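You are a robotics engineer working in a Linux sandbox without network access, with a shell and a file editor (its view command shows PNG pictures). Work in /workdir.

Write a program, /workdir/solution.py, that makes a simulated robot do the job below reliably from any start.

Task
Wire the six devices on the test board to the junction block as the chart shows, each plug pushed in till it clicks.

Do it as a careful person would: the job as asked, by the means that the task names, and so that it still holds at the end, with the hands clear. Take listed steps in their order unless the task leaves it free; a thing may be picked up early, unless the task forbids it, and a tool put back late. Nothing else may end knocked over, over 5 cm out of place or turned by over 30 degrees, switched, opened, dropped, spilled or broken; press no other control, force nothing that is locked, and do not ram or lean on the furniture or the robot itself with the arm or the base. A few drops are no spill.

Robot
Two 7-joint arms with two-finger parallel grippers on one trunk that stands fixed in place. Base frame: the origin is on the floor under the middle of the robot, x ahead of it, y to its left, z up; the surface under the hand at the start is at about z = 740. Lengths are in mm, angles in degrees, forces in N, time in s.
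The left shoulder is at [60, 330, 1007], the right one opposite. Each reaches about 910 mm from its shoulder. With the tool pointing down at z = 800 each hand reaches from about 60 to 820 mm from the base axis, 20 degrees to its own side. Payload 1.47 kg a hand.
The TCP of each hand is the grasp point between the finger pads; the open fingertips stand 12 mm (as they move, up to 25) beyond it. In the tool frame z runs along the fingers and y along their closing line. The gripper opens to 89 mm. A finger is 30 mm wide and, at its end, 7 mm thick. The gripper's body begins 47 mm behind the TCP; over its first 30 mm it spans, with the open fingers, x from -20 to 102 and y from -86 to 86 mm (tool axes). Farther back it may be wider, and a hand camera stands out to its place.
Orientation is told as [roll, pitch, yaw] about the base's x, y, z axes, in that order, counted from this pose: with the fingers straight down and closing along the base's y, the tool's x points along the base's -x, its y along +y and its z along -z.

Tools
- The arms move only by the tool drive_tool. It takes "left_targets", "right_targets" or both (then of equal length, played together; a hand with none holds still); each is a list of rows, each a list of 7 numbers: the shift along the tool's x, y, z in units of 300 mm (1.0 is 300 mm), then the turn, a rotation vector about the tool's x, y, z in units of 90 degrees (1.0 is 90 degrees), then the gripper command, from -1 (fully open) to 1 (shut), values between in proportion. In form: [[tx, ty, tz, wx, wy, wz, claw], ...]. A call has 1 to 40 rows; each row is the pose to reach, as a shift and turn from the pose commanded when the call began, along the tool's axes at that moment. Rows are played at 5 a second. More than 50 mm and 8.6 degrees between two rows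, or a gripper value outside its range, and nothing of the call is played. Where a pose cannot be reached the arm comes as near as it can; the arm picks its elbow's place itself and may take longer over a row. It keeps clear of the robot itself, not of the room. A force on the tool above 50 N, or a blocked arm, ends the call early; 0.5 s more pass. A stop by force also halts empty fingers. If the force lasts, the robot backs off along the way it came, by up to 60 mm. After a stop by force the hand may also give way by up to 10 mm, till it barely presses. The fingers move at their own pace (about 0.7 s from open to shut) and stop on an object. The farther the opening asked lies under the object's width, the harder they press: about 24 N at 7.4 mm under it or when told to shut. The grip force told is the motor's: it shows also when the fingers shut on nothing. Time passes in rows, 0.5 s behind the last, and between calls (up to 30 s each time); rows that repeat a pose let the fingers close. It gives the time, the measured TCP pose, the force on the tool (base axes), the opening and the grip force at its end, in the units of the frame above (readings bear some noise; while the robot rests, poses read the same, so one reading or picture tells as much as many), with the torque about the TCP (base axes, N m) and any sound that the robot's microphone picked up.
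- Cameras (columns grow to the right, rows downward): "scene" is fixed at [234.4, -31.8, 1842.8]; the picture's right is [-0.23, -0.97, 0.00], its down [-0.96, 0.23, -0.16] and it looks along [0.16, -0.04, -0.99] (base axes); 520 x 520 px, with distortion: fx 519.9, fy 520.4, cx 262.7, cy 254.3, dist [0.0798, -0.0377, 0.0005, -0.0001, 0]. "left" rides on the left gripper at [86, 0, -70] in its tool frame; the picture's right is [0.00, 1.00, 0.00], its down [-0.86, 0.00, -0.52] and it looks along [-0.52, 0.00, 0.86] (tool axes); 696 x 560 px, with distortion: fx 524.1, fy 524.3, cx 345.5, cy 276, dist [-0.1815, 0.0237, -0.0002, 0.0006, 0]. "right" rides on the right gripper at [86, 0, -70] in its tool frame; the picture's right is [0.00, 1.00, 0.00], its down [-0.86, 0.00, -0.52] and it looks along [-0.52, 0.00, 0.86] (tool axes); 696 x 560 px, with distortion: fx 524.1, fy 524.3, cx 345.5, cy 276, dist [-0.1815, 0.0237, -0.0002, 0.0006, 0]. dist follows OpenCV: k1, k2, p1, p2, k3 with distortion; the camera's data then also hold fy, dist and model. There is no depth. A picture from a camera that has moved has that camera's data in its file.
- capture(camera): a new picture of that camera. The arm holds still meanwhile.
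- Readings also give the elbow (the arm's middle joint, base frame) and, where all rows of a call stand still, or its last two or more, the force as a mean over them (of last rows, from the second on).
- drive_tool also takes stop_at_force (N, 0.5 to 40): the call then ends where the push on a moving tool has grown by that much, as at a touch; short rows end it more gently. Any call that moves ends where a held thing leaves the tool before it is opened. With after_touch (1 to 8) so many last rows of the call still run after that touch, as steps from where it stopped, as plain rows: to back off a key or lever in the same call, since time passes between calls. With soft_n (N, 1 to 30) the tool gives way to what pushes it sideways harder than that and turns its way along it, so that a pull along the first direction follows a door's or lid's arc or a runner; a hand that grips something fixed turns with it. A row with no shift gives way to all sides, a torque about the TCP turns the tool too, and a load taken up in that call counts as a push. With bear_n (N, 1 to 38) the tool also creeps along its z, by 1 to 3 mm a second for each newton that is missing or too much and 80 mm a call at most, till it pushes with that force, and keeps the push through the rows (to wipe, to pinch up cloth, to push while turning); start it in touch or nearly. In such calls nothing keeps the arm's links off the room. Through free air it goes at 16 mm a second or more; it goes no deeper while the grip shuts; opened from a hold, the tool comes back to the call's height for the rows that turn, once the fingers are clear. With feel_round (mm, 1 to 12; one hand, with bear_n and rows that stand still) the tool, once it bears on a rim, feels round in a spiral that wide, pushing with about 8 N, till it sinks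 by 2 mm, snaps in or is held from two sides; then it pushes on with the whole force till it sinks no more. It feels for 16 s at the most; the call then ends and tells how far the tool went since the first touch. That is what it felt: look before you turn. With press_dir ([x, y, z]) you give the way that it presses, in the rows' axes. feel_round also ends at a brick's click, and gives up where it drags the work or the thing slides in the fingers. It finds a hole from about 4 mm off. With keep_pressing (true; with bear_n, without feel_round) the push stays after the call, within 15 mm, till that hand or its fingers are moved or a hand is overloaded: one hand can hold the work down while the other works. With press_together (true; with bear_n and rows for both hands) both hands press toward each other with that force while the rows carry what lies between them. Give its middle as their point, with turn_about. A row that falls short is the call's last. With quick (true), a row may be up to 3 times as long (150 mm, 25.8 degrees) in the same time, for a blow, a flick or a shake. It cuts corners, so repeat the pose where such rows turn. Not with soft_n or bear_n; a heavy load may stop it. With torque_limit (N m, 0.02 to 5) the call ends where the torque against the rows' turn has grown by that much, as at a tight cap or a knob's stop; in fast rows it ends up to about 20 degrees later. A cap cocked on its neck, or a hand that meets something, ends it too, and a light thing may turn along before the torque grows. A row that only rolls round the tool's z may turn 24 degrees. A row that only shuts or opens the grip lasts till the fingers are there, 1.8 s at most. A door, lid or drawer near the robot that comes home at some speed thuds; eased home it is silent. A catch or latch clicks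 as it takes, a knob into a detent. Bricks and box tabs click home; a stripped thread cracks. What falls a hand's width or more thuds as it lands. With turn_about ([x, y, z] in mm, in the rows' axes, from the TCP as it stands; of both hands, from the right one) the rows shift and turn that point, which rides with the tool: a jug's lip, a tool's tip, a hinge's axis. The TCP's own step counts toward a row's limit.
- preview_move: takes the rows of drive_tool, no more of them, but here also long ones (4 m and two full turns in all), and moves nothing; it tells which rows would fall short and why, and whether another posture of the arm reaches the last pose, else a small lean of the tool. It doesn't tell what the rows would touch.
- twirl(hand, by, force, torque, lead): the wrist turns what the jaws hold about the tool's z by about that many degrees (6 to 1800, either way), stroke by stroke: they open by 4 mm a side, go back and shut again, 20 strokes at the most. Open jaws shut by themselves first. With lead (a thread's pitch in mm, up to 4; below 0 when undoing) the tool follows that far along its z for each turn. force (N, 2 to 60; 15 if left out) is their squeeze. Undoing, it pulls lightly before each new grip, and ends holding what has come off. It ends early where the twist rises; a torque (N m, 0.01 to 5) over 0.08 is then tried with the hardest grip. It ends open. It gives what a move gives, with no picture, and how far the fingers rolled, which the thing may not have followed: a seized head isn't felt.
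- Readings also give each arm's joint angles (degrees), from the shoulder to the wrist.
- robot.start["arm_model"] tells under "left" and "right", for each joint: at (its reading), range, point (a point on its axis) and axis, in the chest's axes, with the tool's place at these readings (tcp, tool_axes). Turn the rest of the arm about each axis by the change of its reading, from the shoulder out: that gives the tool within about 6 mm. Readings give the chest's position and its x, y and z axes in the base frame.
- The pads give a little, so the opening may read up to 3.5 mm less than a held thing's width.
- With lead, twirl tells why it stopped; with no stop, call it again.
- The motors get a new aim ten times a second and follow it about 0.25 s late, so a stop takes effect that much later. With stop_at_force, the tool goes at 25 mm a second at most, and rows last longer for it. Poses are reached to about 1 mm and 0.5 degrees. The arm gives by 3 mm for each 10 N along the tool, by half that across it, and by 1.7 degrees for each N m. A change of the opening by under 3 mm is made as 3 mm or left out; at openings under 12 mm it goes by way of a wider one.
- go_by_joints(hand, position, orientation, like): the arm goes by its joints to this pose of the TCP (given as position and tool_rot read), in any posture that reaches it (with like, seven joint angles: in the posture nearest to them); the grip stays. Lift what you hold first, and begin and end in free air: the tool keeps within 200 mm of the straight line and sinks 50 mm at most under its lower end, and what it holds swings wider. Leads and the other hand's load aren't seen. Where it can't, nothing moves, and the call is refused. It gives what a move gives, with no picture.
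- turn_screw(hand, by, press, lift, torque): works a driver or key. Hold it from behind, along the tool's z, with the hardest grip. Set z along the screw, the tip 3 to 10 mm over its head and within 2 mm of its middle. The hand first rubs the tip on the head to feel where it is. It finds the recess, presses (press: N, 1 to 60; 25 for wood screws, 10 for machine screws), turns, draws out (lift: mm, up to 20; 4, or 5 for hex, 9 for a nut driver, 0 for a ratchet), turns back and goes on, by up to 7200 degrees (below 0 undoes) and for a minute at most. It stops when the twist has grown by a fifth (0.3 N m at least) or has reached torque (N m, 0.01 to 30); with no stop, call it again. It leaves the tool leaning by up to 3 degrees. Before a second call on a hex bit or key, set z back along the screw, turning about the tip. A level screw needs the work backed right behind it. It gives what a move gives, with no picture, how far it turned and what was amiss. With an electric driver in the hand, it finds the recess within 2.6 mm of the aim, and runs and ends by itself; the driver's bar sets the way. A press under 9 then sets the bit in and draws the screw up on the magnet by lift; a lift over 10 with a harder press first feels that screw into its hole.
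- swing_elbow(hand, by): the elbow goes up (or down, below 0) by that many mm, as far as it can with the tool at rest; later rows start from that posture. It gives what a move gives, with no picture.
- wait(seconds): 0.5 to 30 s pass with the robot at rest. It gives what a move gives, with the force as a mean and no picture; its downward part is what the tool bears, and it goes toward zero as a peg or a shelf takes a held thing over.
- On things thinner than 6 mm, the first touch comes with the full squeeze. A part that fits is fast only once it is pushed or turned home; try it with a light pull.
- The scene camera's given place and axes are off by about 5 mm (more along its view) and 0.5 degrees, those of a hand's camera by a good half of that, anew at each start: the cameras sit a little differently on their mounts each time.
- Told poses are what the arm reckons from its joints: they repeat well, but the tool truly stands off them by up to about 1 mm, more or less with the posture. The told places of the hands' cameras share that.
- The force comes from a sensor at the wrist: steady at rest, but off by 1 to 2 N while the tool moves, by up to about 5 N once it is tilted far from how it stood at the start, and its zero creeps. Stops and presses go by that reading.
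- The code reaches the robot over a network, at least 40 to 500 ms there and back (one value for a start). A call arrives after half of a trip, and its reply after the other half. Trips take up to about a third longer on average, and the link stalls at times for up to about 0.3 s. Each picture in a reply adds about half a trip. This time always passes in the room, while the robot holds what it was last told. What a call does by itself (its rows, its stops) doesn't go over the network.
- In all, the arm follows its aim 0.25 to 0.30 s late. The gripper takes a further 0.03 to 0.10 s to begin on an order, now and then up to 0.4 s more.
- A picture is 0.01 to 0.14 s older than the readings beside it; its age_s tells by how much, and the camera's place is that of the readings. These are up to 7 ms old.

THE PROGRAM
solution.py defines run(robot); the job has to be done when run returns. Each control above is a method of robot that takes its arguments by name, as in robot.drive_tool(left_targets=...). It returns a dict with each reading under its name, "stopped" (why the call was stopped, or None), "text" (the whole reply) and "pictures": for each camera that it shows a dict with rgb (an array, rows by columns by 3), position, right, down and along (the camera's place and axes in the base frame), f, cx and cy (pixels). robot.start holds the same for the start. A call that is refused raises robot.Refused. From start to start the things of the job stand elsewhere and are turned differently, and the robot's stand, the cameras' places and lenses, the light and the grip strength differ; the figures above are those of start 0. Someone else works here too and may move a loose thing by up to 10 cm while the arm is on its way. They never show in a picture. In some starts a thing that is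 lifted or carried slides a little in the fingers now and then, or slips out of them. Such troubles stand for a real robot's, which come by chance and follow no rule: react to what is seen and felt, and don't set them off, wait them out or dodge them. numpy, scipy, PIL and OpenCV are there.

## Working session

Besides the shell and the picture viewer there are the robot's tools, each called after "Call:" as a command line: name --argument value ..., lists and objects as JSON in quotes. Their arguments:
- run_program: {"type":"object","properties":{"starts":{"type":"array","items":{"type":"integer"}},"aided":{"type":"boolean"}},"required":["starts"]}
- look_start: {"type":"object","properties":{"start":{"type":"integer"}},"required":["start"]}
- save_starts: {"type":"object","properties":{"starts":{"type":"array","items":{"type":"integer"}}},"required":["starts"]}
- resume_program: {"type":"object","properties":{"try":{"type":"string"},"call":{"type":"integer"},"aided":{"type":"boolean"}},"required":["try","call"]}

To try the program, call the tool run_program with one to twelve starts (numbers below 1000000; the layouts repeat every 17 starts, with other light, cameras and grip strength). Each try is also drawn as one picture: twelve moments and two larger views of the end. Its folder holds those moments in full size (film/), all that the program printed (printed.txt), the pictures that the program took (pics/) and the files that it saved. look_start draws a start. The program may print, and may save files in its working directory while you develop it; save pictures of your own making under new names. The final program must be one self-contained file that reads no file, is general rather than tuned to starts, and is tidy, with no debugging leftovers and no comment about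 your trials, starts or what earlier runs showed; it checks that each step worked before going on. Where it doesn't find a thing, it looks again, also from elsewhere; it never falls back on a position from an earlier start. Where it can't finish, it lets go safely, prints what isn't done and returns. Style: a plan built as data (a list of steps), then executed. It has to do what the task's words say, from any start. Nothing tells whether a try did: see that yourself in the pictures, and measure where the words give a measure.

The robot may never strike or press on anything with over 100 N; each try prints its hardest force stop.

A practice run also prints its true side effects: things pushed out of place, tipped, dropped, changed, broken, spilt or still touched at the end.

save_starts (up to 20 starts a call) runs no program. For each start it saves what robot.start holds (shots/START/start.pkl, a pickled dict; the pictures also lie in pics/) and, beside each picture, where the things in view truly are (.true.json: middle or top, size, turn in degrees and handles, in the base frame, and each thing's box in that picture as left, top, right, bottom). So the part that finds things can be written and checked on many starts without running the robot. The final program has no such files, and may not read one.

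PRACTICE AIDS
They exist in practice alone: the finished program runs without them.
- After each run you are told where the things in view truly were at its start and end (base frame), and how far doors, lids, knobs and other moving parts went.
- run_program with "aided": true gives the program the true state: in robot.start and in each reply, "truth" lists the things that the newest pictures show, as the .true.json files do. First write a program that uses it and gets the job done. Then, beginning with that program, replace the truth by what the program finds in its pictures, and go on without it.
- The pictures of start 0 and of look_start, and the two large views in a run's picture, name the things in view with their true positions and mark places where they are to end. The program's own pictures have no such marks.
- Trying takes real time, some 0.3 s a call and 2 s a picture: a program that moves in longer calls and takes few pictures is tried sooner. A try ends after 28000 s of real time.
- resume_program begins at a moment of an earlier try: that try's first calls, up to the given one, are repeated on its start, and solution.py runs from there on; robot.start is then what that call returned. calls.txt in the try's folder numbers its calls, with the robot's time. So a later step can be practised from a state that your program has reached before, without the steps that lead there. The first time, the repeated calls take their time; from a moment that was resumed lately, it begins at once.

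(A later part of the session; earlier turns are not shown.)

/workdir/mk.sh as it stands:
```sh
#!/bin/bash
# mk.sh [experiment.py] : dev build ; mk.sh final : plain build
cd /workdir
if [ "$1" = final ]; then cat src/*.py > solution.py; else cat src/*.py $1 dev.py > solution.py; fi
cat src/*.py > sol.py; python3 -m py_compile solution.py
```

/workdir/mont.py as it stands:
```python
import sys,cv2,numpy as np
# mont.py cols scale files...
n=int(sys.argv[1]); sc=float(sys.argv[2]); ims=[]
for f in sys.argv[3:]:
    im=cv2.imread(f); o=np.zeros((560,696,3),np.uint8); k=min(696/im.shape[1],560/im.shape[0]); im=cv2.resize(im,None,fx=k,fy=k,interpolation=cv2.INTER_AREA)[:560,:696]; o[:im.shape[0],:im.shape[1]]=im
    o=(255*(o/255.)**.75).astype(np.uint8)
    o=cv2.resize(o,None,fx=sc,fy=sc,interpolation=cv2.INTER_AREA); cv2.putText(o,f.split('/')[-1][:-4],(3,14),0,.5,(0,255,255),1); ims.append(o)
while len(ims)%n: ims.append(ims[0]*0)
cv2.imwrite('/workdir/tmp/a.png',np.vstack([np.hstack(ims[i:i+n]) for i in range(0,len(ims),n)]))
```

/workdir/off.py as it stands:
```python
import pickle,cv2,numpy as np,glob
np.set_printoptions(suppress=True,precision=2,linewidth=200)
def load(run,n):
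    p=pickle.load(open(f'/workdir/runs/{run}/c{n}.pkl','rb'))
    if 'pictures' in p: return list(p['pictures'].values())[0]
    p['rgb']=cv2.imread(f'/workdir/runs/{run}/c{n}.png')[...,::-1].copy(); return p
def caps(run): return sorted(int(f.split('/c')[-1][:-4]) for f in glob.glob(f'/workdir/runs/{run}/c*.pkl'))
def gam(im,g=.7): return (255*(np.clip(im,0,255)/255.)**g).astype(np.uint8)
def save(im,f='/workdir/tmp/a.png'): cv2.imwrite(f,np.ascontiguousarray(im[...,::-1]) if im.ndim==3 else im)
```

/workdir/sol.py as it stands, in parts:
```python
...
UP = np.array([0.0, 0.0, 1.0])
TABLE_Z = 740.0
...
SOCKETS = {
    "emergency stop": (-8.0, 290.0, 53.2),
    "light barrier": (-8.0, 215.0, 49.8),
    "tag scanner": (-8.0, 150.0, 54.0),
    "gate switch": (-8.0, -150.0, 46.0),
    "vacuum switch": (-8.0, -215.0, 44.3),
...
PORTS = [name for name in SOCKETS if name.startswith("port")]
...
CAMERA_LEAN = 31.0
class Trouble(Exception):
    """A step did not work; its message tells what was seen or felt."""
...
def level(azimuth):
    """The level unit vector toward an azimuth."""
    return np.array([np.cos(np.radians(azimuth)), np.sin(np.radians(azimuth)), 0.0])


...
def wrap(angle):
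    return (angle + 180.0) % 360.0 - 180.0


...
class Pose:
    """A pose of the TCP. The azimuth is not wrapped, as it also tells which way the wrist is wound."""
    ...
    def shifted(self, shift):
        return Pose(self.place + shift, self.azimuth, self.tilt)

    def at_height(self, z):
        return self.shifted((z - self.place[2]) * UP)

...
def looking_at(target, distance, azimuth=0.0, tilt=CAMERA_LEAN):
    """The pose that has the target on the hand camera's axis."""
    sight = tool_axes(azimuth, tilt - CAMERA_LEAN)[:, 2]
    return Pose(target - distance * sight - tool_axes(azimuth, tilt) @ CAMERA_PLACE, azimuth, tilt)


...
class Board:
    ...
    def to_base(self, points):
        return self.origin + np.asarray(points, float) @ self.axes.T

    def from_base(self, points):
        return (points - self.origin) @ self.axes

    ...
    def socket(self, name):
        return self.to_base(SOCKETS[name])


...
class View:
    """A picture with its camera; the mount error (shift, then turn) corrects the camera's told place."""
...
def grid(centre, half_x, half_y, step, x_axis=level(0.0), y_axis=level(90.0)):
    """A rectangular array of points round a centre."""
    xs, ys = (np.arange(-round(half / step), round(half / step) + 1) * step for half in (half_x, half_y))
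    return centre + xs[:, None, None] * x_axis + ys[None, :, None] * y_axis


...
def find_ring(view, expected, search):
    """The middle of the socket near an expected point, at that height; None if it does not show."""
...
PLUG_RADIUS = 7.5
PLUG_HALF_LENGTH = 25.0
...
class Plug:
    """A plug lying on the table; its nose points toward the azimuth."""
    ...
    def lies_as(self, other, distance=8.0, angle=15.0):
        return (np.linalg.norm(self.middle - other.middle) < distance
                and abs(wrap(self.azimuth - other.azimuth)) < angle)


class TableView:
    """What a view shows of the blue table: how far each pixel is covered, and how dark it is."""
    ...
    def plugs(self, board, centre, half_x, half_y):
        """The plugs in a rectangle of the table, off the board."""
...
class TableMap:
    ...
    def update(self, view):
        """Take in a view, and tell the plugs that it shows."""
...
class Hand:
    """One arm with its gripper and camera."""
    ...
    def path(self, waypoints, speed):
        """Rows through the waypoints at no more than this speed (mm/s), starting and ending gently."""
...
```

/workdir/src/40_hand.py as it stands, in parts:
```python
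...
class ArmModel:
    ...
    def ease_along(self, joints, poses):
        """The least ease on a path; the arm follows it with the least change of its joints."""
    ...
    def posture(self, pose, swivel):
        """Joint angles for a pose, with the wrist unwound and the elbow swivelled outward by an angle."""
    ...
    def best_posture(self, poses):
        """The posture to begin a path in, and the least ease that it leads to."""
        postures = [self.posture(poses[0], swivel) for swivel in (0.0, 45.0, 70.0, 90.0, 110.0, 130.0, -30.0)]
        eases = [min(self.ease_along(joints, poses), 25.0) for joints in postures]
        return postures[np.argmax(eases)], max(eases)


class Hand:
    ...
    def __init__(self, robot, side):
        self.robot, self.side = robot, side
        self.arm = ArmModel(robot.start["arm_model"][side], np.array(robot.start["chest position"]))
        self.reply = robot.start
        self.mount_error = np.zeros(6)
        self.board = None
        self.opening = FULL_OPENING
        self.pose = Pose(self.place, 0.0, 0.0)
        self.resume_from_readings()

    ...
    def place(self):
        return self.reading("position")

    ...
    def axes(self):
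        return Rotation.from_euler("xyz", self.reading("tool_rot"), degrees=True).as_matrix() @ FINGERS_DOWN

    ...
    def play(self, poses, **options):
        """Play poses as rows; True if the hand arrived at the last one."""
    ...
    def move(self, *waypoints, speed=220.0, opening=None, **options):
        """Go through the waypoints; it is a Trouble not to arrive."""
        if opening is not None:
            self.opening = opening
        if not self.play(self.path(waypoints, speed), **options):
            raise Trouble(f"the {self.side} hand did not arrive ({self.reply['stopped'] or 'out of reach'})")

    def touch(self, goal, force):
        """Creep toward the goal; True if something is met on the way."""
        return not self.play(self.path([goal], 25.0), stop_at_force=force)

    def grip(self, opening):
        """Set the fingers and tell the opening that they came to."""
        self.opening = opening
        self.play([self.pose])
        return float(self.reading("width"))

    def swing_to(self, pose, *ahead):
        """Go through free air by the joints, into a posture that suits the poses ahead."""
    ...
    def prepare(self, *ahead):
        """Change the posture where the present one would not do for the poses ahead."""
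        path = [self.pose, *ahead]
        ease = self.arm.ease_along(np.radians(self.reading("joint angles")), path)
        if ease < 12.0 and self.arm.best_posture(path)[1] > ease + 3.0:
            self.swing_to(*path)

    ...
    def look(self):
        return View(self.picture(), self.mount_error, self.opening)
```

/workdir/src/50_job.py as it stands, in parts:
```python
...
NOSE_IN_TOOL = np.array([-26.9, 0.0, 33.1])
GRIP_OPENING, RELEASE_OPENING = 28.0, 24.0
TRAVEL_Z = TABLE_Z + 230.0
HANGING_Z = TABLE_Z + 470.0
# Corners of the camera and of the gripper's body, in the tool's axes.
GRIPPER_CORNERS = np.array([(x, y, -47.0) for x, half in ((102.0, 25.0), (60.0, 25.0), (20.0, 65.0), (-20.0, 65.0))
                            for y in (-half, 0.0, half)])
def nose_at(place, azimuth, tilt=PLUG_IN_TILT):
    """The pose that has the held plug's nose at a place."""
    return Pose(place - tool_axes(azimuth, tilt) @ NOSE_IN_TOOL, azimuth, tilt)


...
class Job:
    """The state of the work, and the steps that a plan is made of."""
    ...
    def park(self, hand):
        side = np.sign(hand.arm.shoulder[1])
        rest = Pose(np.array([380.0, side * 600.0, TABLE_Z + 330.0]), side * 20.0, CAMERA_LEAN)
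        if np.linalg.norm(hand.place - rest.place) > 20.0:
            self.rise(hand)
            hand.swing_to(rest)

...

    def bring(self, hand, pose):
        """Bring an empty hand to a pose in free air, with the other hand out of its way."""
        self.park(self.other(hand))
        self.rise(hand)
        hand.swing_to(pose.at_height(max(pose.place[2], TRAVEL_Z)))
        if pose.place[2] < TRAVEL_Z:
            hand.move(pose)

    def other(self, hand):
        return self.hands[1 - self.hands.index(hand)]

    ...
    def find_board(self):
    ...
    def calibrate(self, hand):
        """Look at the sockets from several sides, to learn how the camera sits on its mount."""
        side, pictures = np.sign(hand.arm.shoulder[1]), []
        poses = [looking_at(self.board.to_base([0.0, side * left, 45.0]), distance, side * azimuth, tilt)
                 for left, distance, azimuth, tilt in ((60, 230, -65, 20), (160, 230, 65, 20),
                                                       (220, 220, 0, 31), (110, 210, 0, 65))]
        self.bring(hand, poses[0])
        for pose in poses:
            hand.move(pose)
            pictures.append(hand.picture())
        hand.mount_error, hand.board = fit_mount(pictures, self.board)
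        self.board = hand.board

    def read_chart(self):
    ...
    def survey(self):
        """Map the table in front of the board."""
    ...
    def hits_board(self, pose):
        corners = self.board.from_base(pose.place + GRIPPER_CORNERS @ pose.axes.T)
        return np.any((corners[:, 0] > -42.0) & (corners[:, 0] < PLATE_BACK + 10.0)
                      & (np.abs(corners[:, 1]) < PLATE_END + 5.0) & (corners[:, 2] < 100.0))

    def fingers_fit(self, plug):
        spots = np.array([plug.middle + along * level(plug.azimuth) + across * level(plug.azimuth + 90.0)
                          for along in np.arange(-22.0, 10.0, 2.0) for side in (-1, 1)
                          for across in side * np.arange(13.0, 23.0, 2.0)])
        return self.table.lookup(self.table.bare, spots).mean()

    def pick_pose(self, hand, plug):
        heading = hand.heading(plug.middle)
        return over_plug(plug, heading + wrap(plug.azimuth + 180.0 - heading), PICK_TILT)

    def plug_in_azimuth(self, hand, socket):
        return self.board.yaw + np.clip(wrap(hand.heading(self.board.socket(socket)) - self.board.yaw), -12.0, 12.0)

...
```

```bash
cd /workdir && python3 - <<'EOF'
s=open('src/40_hand.py').read()
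s=s.replace('''        postures = [self.posture(poses[0], swivel) for swivel in (0.0, 45.0, 70.0, 90.0, 110.0, 130.0, -30.0)]
        eases = [min(self.ease_along(joints, poses), 25.0) for joints in postures]
        return postures[np.argmax(eases)], max(eases)
''','''        best, most = None, -np.inf
        for swivel in (0.0, 45.0, -30.0, 70.0, 90.0, 110.0, 130.0):
            joints = self.posture(poses[0], swivel)
            ease = min(self.ease_along(joints, poses), 20.0)
            if ease > most + 2.0:
                best, most = joints, ease
            if most >= 18.0:
                break
        return best, most
''')
s=s.replace('''        self.robot, self.side = robot, side
''','''        self.robot, self.side = robot, side
        self.outward = 1.0 if side == "left" else -1.0
''')
open('src/40_hand.py','w').write(s)
s=open('src/50_job.py').read()
s=s.replace("GRIP_OPENING, RELEASE_OPENING = 28.0, 24.0","GRIP_OPENING, RELEASE_OPENING = 28.0, 21.0")
s=s.replace("(20.0, 65.0), (-20.0, 65.0)","(20.0, 60.0), (-20.0, 60.0)")
s=s.replace('''        side = np.sign(hand.arm.shoulder[1])
        rest = Pose(np.array([380.0, side * 600.0, TABLE_Z + 330.0]), side * 20.0, CAMERA_LEAN)
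''','''        rest = Pose(np.array([380.0, hand.outward * 540.0, TABLE_Z + 330.0]), hand.outward * 20.0, CAMERA_LEAN)
''')
s=s.replace('''    def bring(self, hand, pose):''','''    def bring(self, hand, pose, *ahead):''')
s=s.replace('''        hand.swing_to(pose.at_height(max(pose.place[2], TRAVEL_Z)))
''','''        hand.swing_to(pose.at_height(max(pose.place[2], TRAVEL_Z)), pose, *ahead)
''')
s=s.replace("side, pictures = np.sign(hand.arm.shoulder[1]), []","side, pictures = hand.outward, []")
s=s.replace("self.bring(hand, poses[0])","self.bring(hand, *poses)")
s=s.replace("(220, 220, 0, 31), (110, 210, 0, 65))]","(220, 220, 20, 31), (110, 210, 20, 60))]")
a=s.index("    def plug_in_azimuth(")
s=s[:a]+'''    def close_look(self, hand, plug, distance=270.0):
        heading = hand.heading(plug.middle)
        azimuth = heading + np.clip(wrap(plug.azimuth + 180.0 - heading), -130.0, 130.0)
        return looking_at(plug.middle, distance, azimuth, 20.0)

    def way_down(self, hand, plug):
        pose = self.pick_pose(hand, plug)
        return [pose.shifted(130.0 * UP), pose, pose.shifted(100.0 * UP)]

    def grasp(self, hand, pose):
        hand.move(pose.shifted(130.0 * UP), pose.shifted(12.0 * UP), opening=GRIP_OPENING)
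        if not hand.touch(pose.shifted(-3.0 * UP), 3.0) or hand.place[2] > pose.place[2] + 3.0:
            raise Trouble("the fingers did not come down on the table")
        hand.move(hand.pose.shifted(0.8 * UP))
        if abs(hand.grip(0.0) - 2 * PLUG_RADIUS) > 2.0:
            raise Trouble("the fingers did not close on a plug")

    # ------------------------------------------------------------ laying out and plugging in

    def hanging(self, spot, azimuth, tilt):
        """The pose that has the held lead hanging just over a spot."""
        return Pose(np.append((spot - 55.0 * level(azimuth))[:2], HANGING_Z), azimuth, tilt)

    def way_up(self, hand, plug, link):
        """Poses that lift a lead clear of the table and bring it in front of its port."""
        ahead, left, _ = self.board.from_base(plug.middle)
        side = np.sign(SOCKETS[link.device][1])
        spots = self.board.to_base([[np.clip(ahead, -200.0, -140.0), left, 0.0],
                                    [-180.0, SOCKETS[link.port][1] + side * 30.0, 0.0]])
        return [self.hanging(spot, hand.heading(spot) + hand.outward * 30.0, CAMERA_LEAN) for spot in spots]

    def usual_tail(self, link):
        """Where a lead's second plug is best laid: aside of the port, toward the device."""
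        side = np.sign(SOCKETS[link.device][1])
        return Plug(self.board.to_base([-180.0, SOCKETS[link.port][1] + side * 150.0, PLUG_RADIUS]),
                    self.board.yaw + side * 115.0, link.colour, 0.0)

    def way_to_lay(self, hand, tail, socket):
        over = self.hanging(tail.middle + PLUG_HALF_LENGTH * level(tail.azimuth),
                            self.way_in(hand, socket)[0].azimuth, 50.0)
        return [over, over.shifted(-50.0 * UP), over.shifted(-110.0 * level(tail.azimuth) - 190.0 * UP)]

    def way_in(self, hand, socket):
        """Poses of approach, hover, seat and retreat; the tool is turned to its own side to ease the wrist."""
        azimuth = self.board.yaw + hand.outward * (20.0 if socket in PORTS else 30.0)
        mouth = self.board.socket(socket)
        seat = nose_at(mouth - 10.0 * UP, azimuth)
        back = seat.shifted(-28.0 * seat.axes[:, 2])
        return [nose_at(mouth + 100.0 * UP, azimuth, 50.0), nose_at(mouth + 30.0 * UP, azimuth), seat, back,
                Pose(back.place + 110.0 * UP, azimuth, 45.0)]

    def plug_in(self, hand, socket):
        approach, hover, seat, back, away = self.way_in(hand, socket)
        hand.move(approach, speed=150.0)
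        hand.prepare(hover, seat, back, away)
        hand.move(hover, speed=150.0)
        ring = find_ring(hand.look(), hand.board.socket(socket), 3.0)
        mouth = hand.board.socket(socket) if ring is None else ring
        print(socket, None if ring is None else (ring - hand.board.socket(socket)).round(1))
        hand.move(nose_at(mouth + 8.0 * UP, seat.azimuth))
        hand.touch(nose_at(mouth - 12.0 * UP, seat.azimuth), 4.0)
        hand.play([hand.pose] * 10, bear_n=22.0, press_dir=[-1.0, 0.0, 0.0])
        if "snap" not in hand.reply["text"]:
            hand.play([hand.pose] * 10, bear_n=22.0, press_dir=[-1.0, 0.0, 0.0], feel_round=4.0)
            if "snap" not in hand.reply["text"]:
                raise Trouble(f"the plug did not click into {socket}")
        hand.play([hand.pose] * 6, bear_n=2.0, press_dir=[-1.0, 0.0, 0.0])
        hand.grip(RELEASE_OPENING)
        shift = hand.pose.place - seat.place
        hand.move(back.shifted(shift), away, speed=150.0)

    def first_end(self, link):
        tail = self.usual_tail(link)
        choices = [(2.0 * self.hits_board(self.pick_pose(hand, plug)) + 5.0 * (1.0 - self.fingers_fit(plug))
                    - 0.001 * self.board.from_base(plug.middle)[0] + 0.0005 * np.linalg.norm(plug.middle - tail.middle)
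                    + 0.0005 * np.linalg.norm(plug.middle - hand.arm.shoulder), hand, plug)
                   for hand in self.hands for plug in self.table.plugs if plug.colour == link.colour]
        rated = []
        for cost, hand, plug in sorted(choices, key=lambda choice: choice[0]):
            if rated and cost > min(rated)[0]:
                break
            way = [self.close_look(hand, plug), *self.way_down(hand, plug), *self.way_up(hand, plug, link),
                   *self.way_to_lay(hand, tail, link.port), *self.way_in(hand, link.port)]
            ease = hand.arm.best_posture(way)[1]
            rated.append((cost + 0.1 * np.clip(12.0 - ease, 0.0, 30.0), len(rated), hand, plug, way, ease))
        cost, _, hand, plug, way, ease = min(rated)
        print(link.device, hand.side, plug.middle.round(), round(cost, 2), round(ease), len(rated))
        self.bring(hand, *way)
        seen = [other for other in self.table.update(hand.look()) if other.lies_as(plug)]
        if not seen:
            raise Trouble("the plug is not where it was")
        self.grasp(hand, self.pick_pose(hand, seen[0]))
        self.table.plugs.remove(seen[0])
        above, before_port = self.way_up(hand, plug, link)
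        hand.move(hand.pose.shifted(100.0 * UP), above, speed=150.0)
        hand.move(before_port, speed=150.0)
        self.table.update(hand.look())
        spots = grid(tail.middle, 60, 90, 5.0).reshape(-1, 3)
        room = np.min([self.table.room(spots + along * level(tail.azimuth)) for along in (-25.0, 0.0, 25.0)], axis=0)
        tail.middle = spots[np.argmax(np.minimum(room, 45.0) - 0.05 * np.linalg.norm(spots - tail.middle, axis=1))]
        way = self.way_to_lay(hand, tail, link.port)
        hand.prepare(*way, *self.way_in(hand, link.port))
        hand.move(way[0], speed=100.0)
        hand.move(*way[1:], speed=100.0)
        known = list(self.table.plugs)
        self.plug_in(hand, link.port)
        return tail, known

    def second_end(self, link, tail, known):
        hand = self.hands[0 if SOCKETS[link.device][1] > 0 else 1]
        self.bring(hand, self.close_look(hand, tail, 300.0), *self.way_down(hand, tail), *self.way_in(hand, link.device))
        seen = [plug for plug in self.table.update(hand.look())
                if plug.colour == link.colour and not any(plug.lies_as(old) for old in known)]
        plug = min(seen, key=lambda plug: np.linalg.norm(plug.middle - tail.middle))
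        print("tail", (plug.middle - tail.middle).round(), round(wrap(plug.azimuth - tail.azimuth)), len(seen))
        hand.prepare(*self.way_down(hand, plug), *self.way_in(hand, link.device))
        self.grasp(hand, self.pick_pose(hand, plug))
        self.table.plugs.remove(plug)
        hand.move(hand.pose.shifted(100.0 * UP))
        self.plug_in(hand, link.device)


def run(robot):
    job = Job(robot)
    job.find_board()
    for hand in job.hands[::-1]:
        job.calibrate(hand)
    job.read_chart()
    job.survey()
    for link in sorted(job.links, key=lambda link: abs(SOCKETS[link.device][1])):
        job.second_end(link, *job.first_end(link))
    for hand in job.hands:
        job.park(hand)
'''
open('src/50_job.py','w').write(s)
EOF
cat > e2.py <<'EOF'

_run0=run
def run(robot):
    try: _run0(robot)
    except Exception as e:
        import traceback; tb=traceback.extract_tb(e.__traceback__); print('EXC',repr(e),[(f.name,f.line[:60]) for f in tb[-3:]])
    robot.capture(camera='scene')
EOF
./mk.sh e2.py
```

```text
(no output)
```

Call:
run_program --starts '[7,10]' --aided true

```text
start 7: the program ran to its end; ended at 125 s after 68 calls; force stops 0; side effects: tb yellow3 lead is still touched; picture: runs/010_start7/film.png
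truly, at the start (base frame, mm): yellow lead middle [260.0, 182.0, 727.0]; yellow plug middle [319.0, 301.0, 747.0], turned -38.0 degrees; yellow plug middle [351.0, 275.0, 747.0], turned -39.0 degrees; grey lead middle [286.0, -241.0, 740.0]; grey plug middle [316.0, -110.0, 747.0], turned -22.0 degrees; grey plug middle [354.0, -126.0, 747.0], turned -22.0 degrees; grey lead middle [341.0, -486.0, 743.0]; grey plug middle [337.0, -352.0, 747.0], turned 172.0 degrees; grey plug middle [379.0, -357.0, 747.0], turned 171.0 degrees; yellow lead middle [471.0, 63.0, 743.0]; yellow plug middle [415.0, 172.0, 747.0], turned 38.0 degrees; yellow plug middle [448.0, 197.0, 747.0], turned -143.0 degrees; grey lead middle [429.0, -189.0, 743.0]; grey plug middle [440.0, -55.0, 747.0], turned 166.0 degrees; grey plug middle [481.0, -65.0, 747.0], turned 164.0 degrees; grey lead middle [482.0, -527.0, 743.0]
truly, at the end (base frame, mm): yellow lead middle [260.0, 182.0, 727.0]; yellow plug middle [319.0, 301.0, 747.0], turned -38.0 degrees; yellow plug middle [351.0, 275.0, 747.0], turned -39.0 degrees; grey lead middle [286.0, -241.0, 740.0]; grey plug middle [316.0, -110.0, 747.0], turned -22.0 degrees; grey plug middle [354.0, -126.0, 747.0], turned -22.0 degrees; grey lead middle [341.0, -486.0, 743.0]; grey plug middle [337.0, -352.0, 747.0], turned 172.0 degrees; grey plug middle [379.0, -357.0, 747.0], turned 171.0 degrees; yellow lead middle [471.0, 63.0, 743.0]; yellow plug middle [417.0, 172.0, 750.0], turned 179.0 degrees; yellow plug middle [448.0, 197.0, 748.0], turned -144.0 degrees; grey lead middle [557.0, -8.0, 790.0]; grey plug middle [567.0, -65.0, 795.0], turned -27.0 degrees; grey plug middle [420.0, 131.0, 748.0], turned 54.0 degrees; grey lead middle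 [482.0, -527.0, 743.0]
tag scanner right [439. -56. 748.] 0.47 20 1
port 1 [ 0.5 -0.5  0. ]
tail [38. 46.  0.] 27 1
EXC Trouble('the fingers did not come down on the table') [('run', 'job.second_end(link, *job.first_end(link))'), ('second_end', 'self.grasp(hand, self.pick_pose(hand, plug))'), ('grasp', 'raise Trouble("the fingers did not come down on the table")')]

start 10: the program ran to its end; ended at 140 s after 59 calls; force stops 0; side effects: tb grey4 a is still touched; picture: runs/010_start10/film.png
truly, at the start (base frame, mm): yellow lead middle [390.0, 229.0, 743.0]; yellow plug middle [364.0, 361.0, 747.0], turned 4.0 degrees; yellow plug middle [406.0, 363.0, 747.0], turned -178.0 degrees; grey lead middle [299.0, -146.0, 743.0]; grey plug middle [294.0, -12.0, 747.0], turned 173.0 degrees; grey plug middle [335.0, -17.0, 747.0], turned 171.0 degrees; grey lead middle [271.0, -458.0, 743.0]; grey plug middle [284.0, -324.0, 747.0], turned 165.0 degrees; grey plug middle [324.0, -334.0, 747.0], turned 165.0 degrees; yellow lead middle [432.0, 228.0, 744.0]; yellow plug middle [472.0, 356.0, 747.0], turned -26.0 degrees; yellow plug middle [511.0, 337.0, 747.0], turned -26.0 degrees; grey lead middle [400.0, -142.0, 743.0]; grey plug middle [400.0, -7.0, 747.0], turned 171.0 degrees; grey plug middle [442.0, -14.0, 747.0], turned 169.0 degrees; grey lead middle [424.0, -408.0, 743.0]
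truly, at the end (base frame, mm): yellow lead middle [390.0, 229.0, 743.0]; yellow plug middle [364.0, 361.0, 747.0], turned 3.0 degrees; yellow plug middle [406.0, 363.0, 747.0], turned -178.0 degrees; grey lead middle [299.0, -146.0, 743.0]; grey plug middle [294.0, -12.0, 747.0], turned 173.0 degrees; grey plug middle [335.0, -17.0, 747.0], turned 171.0 degrees; grey lead middle [271.0, -458.0, 743.0]; grey plug middle [284.0, -324.0, 747.0], turned 165.0 degrees; grey plug middle [324.0, -334.0, 747.0], turned 165.0 degrees; yellow lead middle [432.0, 228.0, 744.0]; yellow plug middle [472.0, 356.0, 747.0], turned -26.0 degrees; yellow plug middle [511.0, 337.0, 748.0], turned -26.0 degrees; grey lead middle [505.0, 30.0, 801.0]; grey plug middle [514.0, -12.0, 800.0], turned -30.0 degrees; grey plug middle [360.0, 153.0, 749.0], turned -133.0 degrees; grey lead middle [424.0, -408.0, 743.0]
tag scanner right [399. -10. 748.] 0.46 20 2
port 1 [ 0.1 -0.2 -0. ]
EXC Trouble('the plug did not click into port 1') [('run', 'job.second_end(link, *job.first_end(link))'), ('first_end', 'self.plug_in(hand, link.port)'), ('plug_in', 'raise Trouble(f"the plug did not click into {socket}")')]
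```

```bash
cd /workdir; tail -n 25 runs/010_start7/log.txt | cut -c1-200; echo; tail -n 9 runs/010_start10/log.txt | cut -c1-250; python3 mont.py 3 0.7 $(ls -v runs/010_start7/c*.png | tail -4|head -3) $(ls -v runs/010_start10/c*.png | tail -3)
```

```text
44 touch<grasp R t80/111 [436.9 -67.6 768.2] [  0 -20  76] F [ 0.3 -0.7 -0.1] w 27.6 j [ 33  15   2 139  51  16  91] ["stopped in row 5 (right hand): the force on the tool changed by as much as was as
45 grasp<first_end R t81/113 [436.4 -68.6 769.3] [  0 -20  76] F [ 0.4 -0.6 -0.5] w 27.6 j [ 33  15   2 139  51  16  91] 
46 grip<grasp R t82/114 [436.4 -68.6 769.2] [  0 -20  76] F [ 0.3 -0.6 -0.4] w 14.8 j [ 33  15   2 139  51  16  91] 
47 first_end<run R t87/127 [ 372.8  -64.4 1209.2] [   0   31 -174] F [ 0.2  0.4 -0.7] w 14.8 j [ 48 -29   3 114 -20  72  46] 
48 first_end<run R t88/132 [ 334.   -47.7 1209.7] [   0   31 -168] F [ 0.1  0.4 -0.8] w 14.8 j [ 50 -32   5 116 -19  73  45] 
49 first_end<run capture right
50 first_end<run R t93/145 [ 321.  125. 1210.] [  0  50 160] F [-0.2  1.5 -0.7] w 14.8 j [ 52  15  38  75 -58 106 100] 
51 first_end<run R t96/155 [ 367.5   26.1 1020.2] [ -1  50 159] F [-0.4  1.6 -0.2] w 14.8 j [ 38  -4  31 124 -52  70 113] 
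52 plug_in<first_end R t99/163 [560.3 -63.9 921.8] [  0  50 159] F [-0.5  1.5  0.1] w 14.8 j [ 24  12  16 122 -76  46 116] 
53 plug_in<first_end R t100/168 [547.5 -58.2 846.5] [  0  70 160] F [-0.4  2.2 -0.2] w 14.8 j [  37   26   12  124 -101   66  147] 
54 plug_in<first_end capture right
55 plug_in<first_end R t102/173 [547.5 -60.9 823.5] [  0  70 160] F [-0.5  2.1 -0.3] w 14.8 j [  37   29   12  124 -103   67  150] 
56 touch<plug_in R t103/178 [547.6 -59.7 815.3] [  0  70 159] F [-1.5  1.3  0.4] w 14.8 j [  37   31   12  123 -103   67  151] ["stopped in row 5 (right hand): the force on the tool changed by as much
57 plug_in<first_end R t106/184 [545.6 -58.6 805.7] [ -2  72 157] F [-0.1 -2.4 22.9] w 14.8 j [  39   33   11  122 -104   70  154] ['heard: snap']
58 plug_in<first_end R t108/190 [546.4 -58.4 806.2] [  1  70 161] F [5.5 4.  0.7] w 14.8 j [  38   32   12  123 -104   68  152] 
59 grip<plug_in R t110/195 [543.8 -59.2 805.8] [  0  70 160] F [0.9 2.4 2.2] w 20.8 j [  38   32   12  123 -104   68  152] 
60 plug_in<first_end R t112/198 [520.3 -48.6 924.6] [  0  45 160] F [-0.3  1.2 -0.1] w 20.4 j [ 27   8  17 125 -66  46 110] 
61 rise<park R t113/200 [520.4 -48.7 969.1] [  0  45 160] F [-0.5  1.3 -0.1] w 20.4 j [ 26   3  17 123 -59  48 103] 
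62 swing_to<park R t116/204 [ 379.9 -540.4 1069.7] [  0  31 160] F [-0.3  0.5  0.1] w 20.4 j [-30 -42  -6 147   5  45 -18] 
63 swing_to<bring L t118/206 [382.5  84.2 969.7] [  0  20 115] F [0.3 0.2 0. ] w 88.8 j [ 31 -24   2 146  16  42 -43] 
64 bring<second_end L t119/207 [384.   85.4 947.6] [  0  20 115] F [ 0.1 -0.1  0.2] w 88.8 j [ 32 -22   2 148  18  38 -44] 
65 second_end<run capture left
66 grasp<second_end L t123/212 [429.7 124.2 780.5] [  0 -20 142] F [0.4 0.4 0.1] w 27.6 j [ 23  23   7 118  -6  59  -4] 
67 touch<grasp L t125/215 [430.  123.9 772.8] [  0 -20 142] F [0.  1.  2.2] w 27.6 j [ 23  24   7 119  -6  58  -3] ["stopped in row 5 (left hand): the force on the tool changed by as much as was asked
68 run<run capture scene

51 first_end<run R t112/171 [ 311.5   67.2 1019.9] [  0  50 160] F [-0.8 -0.3 -1.3] w 14.8 j [ 48   2  32 117 -51  80 118] 
52 plug_in<first_end R t115/179 [510.1 -12.2 921.6] [  0  50 160] F [-0.7 -0.5 -1.2] w 14.8 j [ 33  12  17 121 -71  53 119] 
53 plug_in<first_end R t116/184 [496.7  -6.6 846.6] [  0  70 160] F [-0.9 -0.6 -1.8] w 14.8 j [ 46  27  13 122 -93  72 147] 
54 plug_in<first_end capture right
55 plug_in<first_end R t118/189 [496.6  -7.8 822.7] [  0  70 160] F [-0.9 -0.5 -1.9] w 14.8 j [ 46  31  13 122 -95  72 150] 
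56 touch<plug_in R t120/193 [497.4  -7.6 816.9] [ -1  70 160] F [-0.7 -0.8 -1.3] w 14.8 j [ 46  32  12 121 -95  72 150] ["stopped in row 5 (right hand): the force on the tool changed by as much as was asked; the commanded pose now lies on the row's l
57 plug_in<first_end R t123/200 [494.1  -5.4 808.3] [ -1  72 158] F [-2.8 -5.9 23. ] w 14.8 j [ 48  34  12 120 -95  75 152] 
58 plug_in<first_end R t140/235 [490.9  -4.9 809.9] [ -2  68 161] F [ -5.5 -16.1   9.9] w 15.1 j [ 46  31  13 123 -97  69 151] ['the right tool went since the first touch: [-3.0, 0.6, 1.7]']
59 run<run capture scene
```

View /workdir/tmp/a.png

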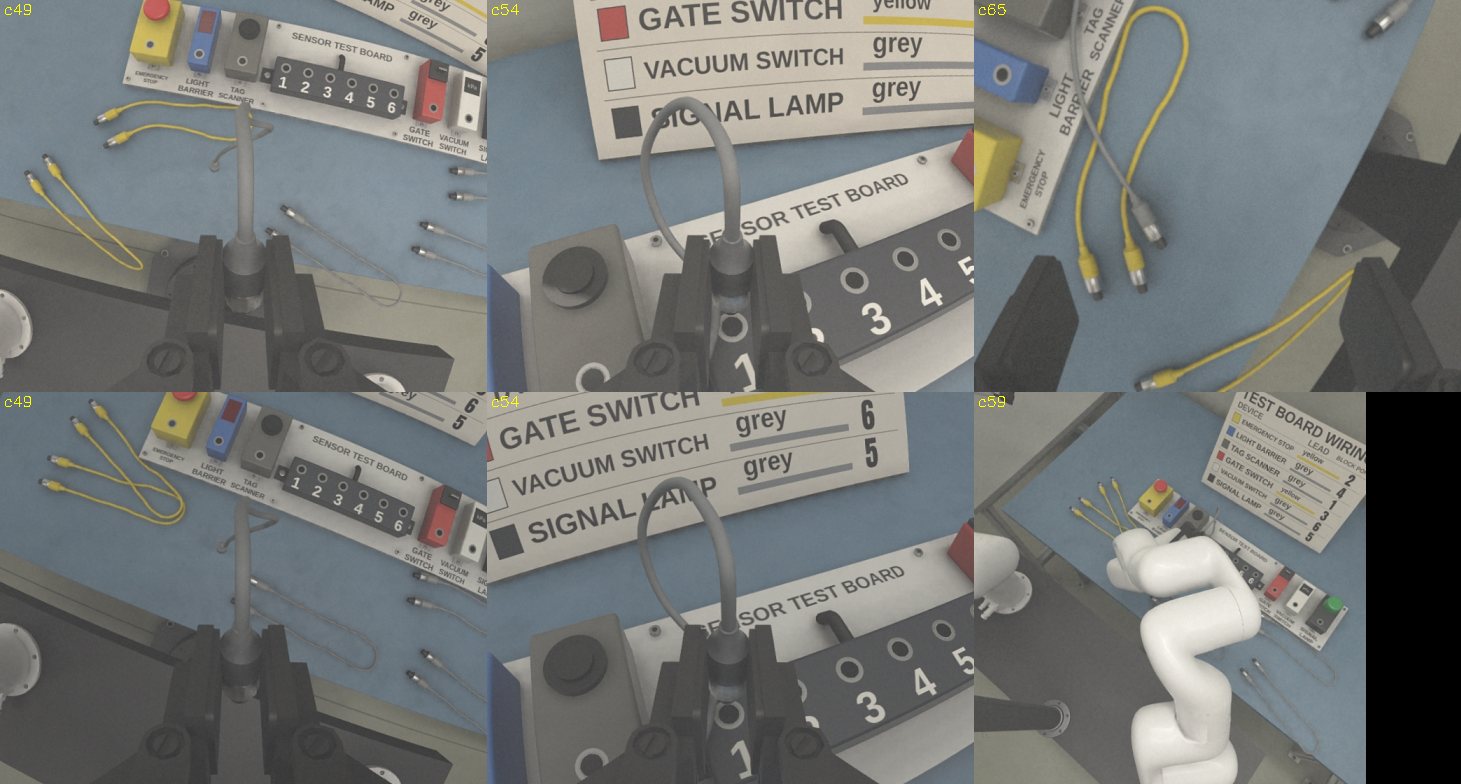

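```bash
cd /workdir
python3 - <<'EOF'
import sys; sys.path.insert(0,'/workdir')
from sol import *
from off import *
out=[]
for r,n in(('008_start7',50),('008_start10',50),('010_start7',49),('010_start10',49)):
    p=load(r,n); v=View(p); tv=TableView(v)
    for t in p['truth']:
        if 'plug' in t['name'] and t['centre'][2]>755: print(r,t['centre'],(np.array(t['centre'])-v.place)@v.axes)
    out.append(np.vstack([cv2.resize(gam(p['rgb'][120:330,250:440]),None,fx=2,fy=2),cv2.resize(np.repeat((tv.cover[120:330,250:440]*255).astype(np.uint8)[...,None],3,2),None,fx=2,fy=2)]))
save(np.hstack(out))
EOF
ls -l --time-style=full-iso runs/010_start7/{solution.py,c4.png,c68.png,film.png} runs/010_start10/{solution.py,c4.png,c59.png,film.png} | cut -c30-
```

```text
008_start7 [354.0, 143.0, 1187.0] [  0.16  27.76 126.96]
008_start7 [433.0, 164.0, 802.0] [-34.85 -45.92 512.  ]
008_start10 [301.0, 195.0, 1186.0] [  0.17  28.04 127.27]
008_start10 [386.0, 218.0, 801.0] [-40.39 -51.27 512.03]
010_start7 [342.0, -46.0, 1187.0] [ -0.75  29.04 126.31]
010_start7 [403.0, 8.0, 804.0] [-40.09 -41.77 509.42]
010_start10 [293.0, -2.0, 1185.0] [ -0.14  28.31 128.24]
010_start10 [363.0, 46.0, 801.0] [-20.46 -54.9  512.07]
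840 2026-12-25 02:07:26.143995654 +0000 runs/010_start10/c59.png
067 1970-01-01 00:00:00.000000000 +0000 runs/010_start10/film.png
629 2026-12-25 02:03:27.836273238 +0000 runs/010_start10/solution.py
485 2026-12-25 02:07:04.903996561 +0000 runs/010_start7/c68.png
425 1970-01-01 00:00:00.000000000 +0000 runs/010_start7/film.png
629 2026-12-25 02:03:27.674130571 +0000 runs/010_start7/solution.pyls: cannot access 'runs/010_start7/c4.png': No such file or directory
ls: cannot access 'runs/010_start10/c4.png': No such file or directory
```

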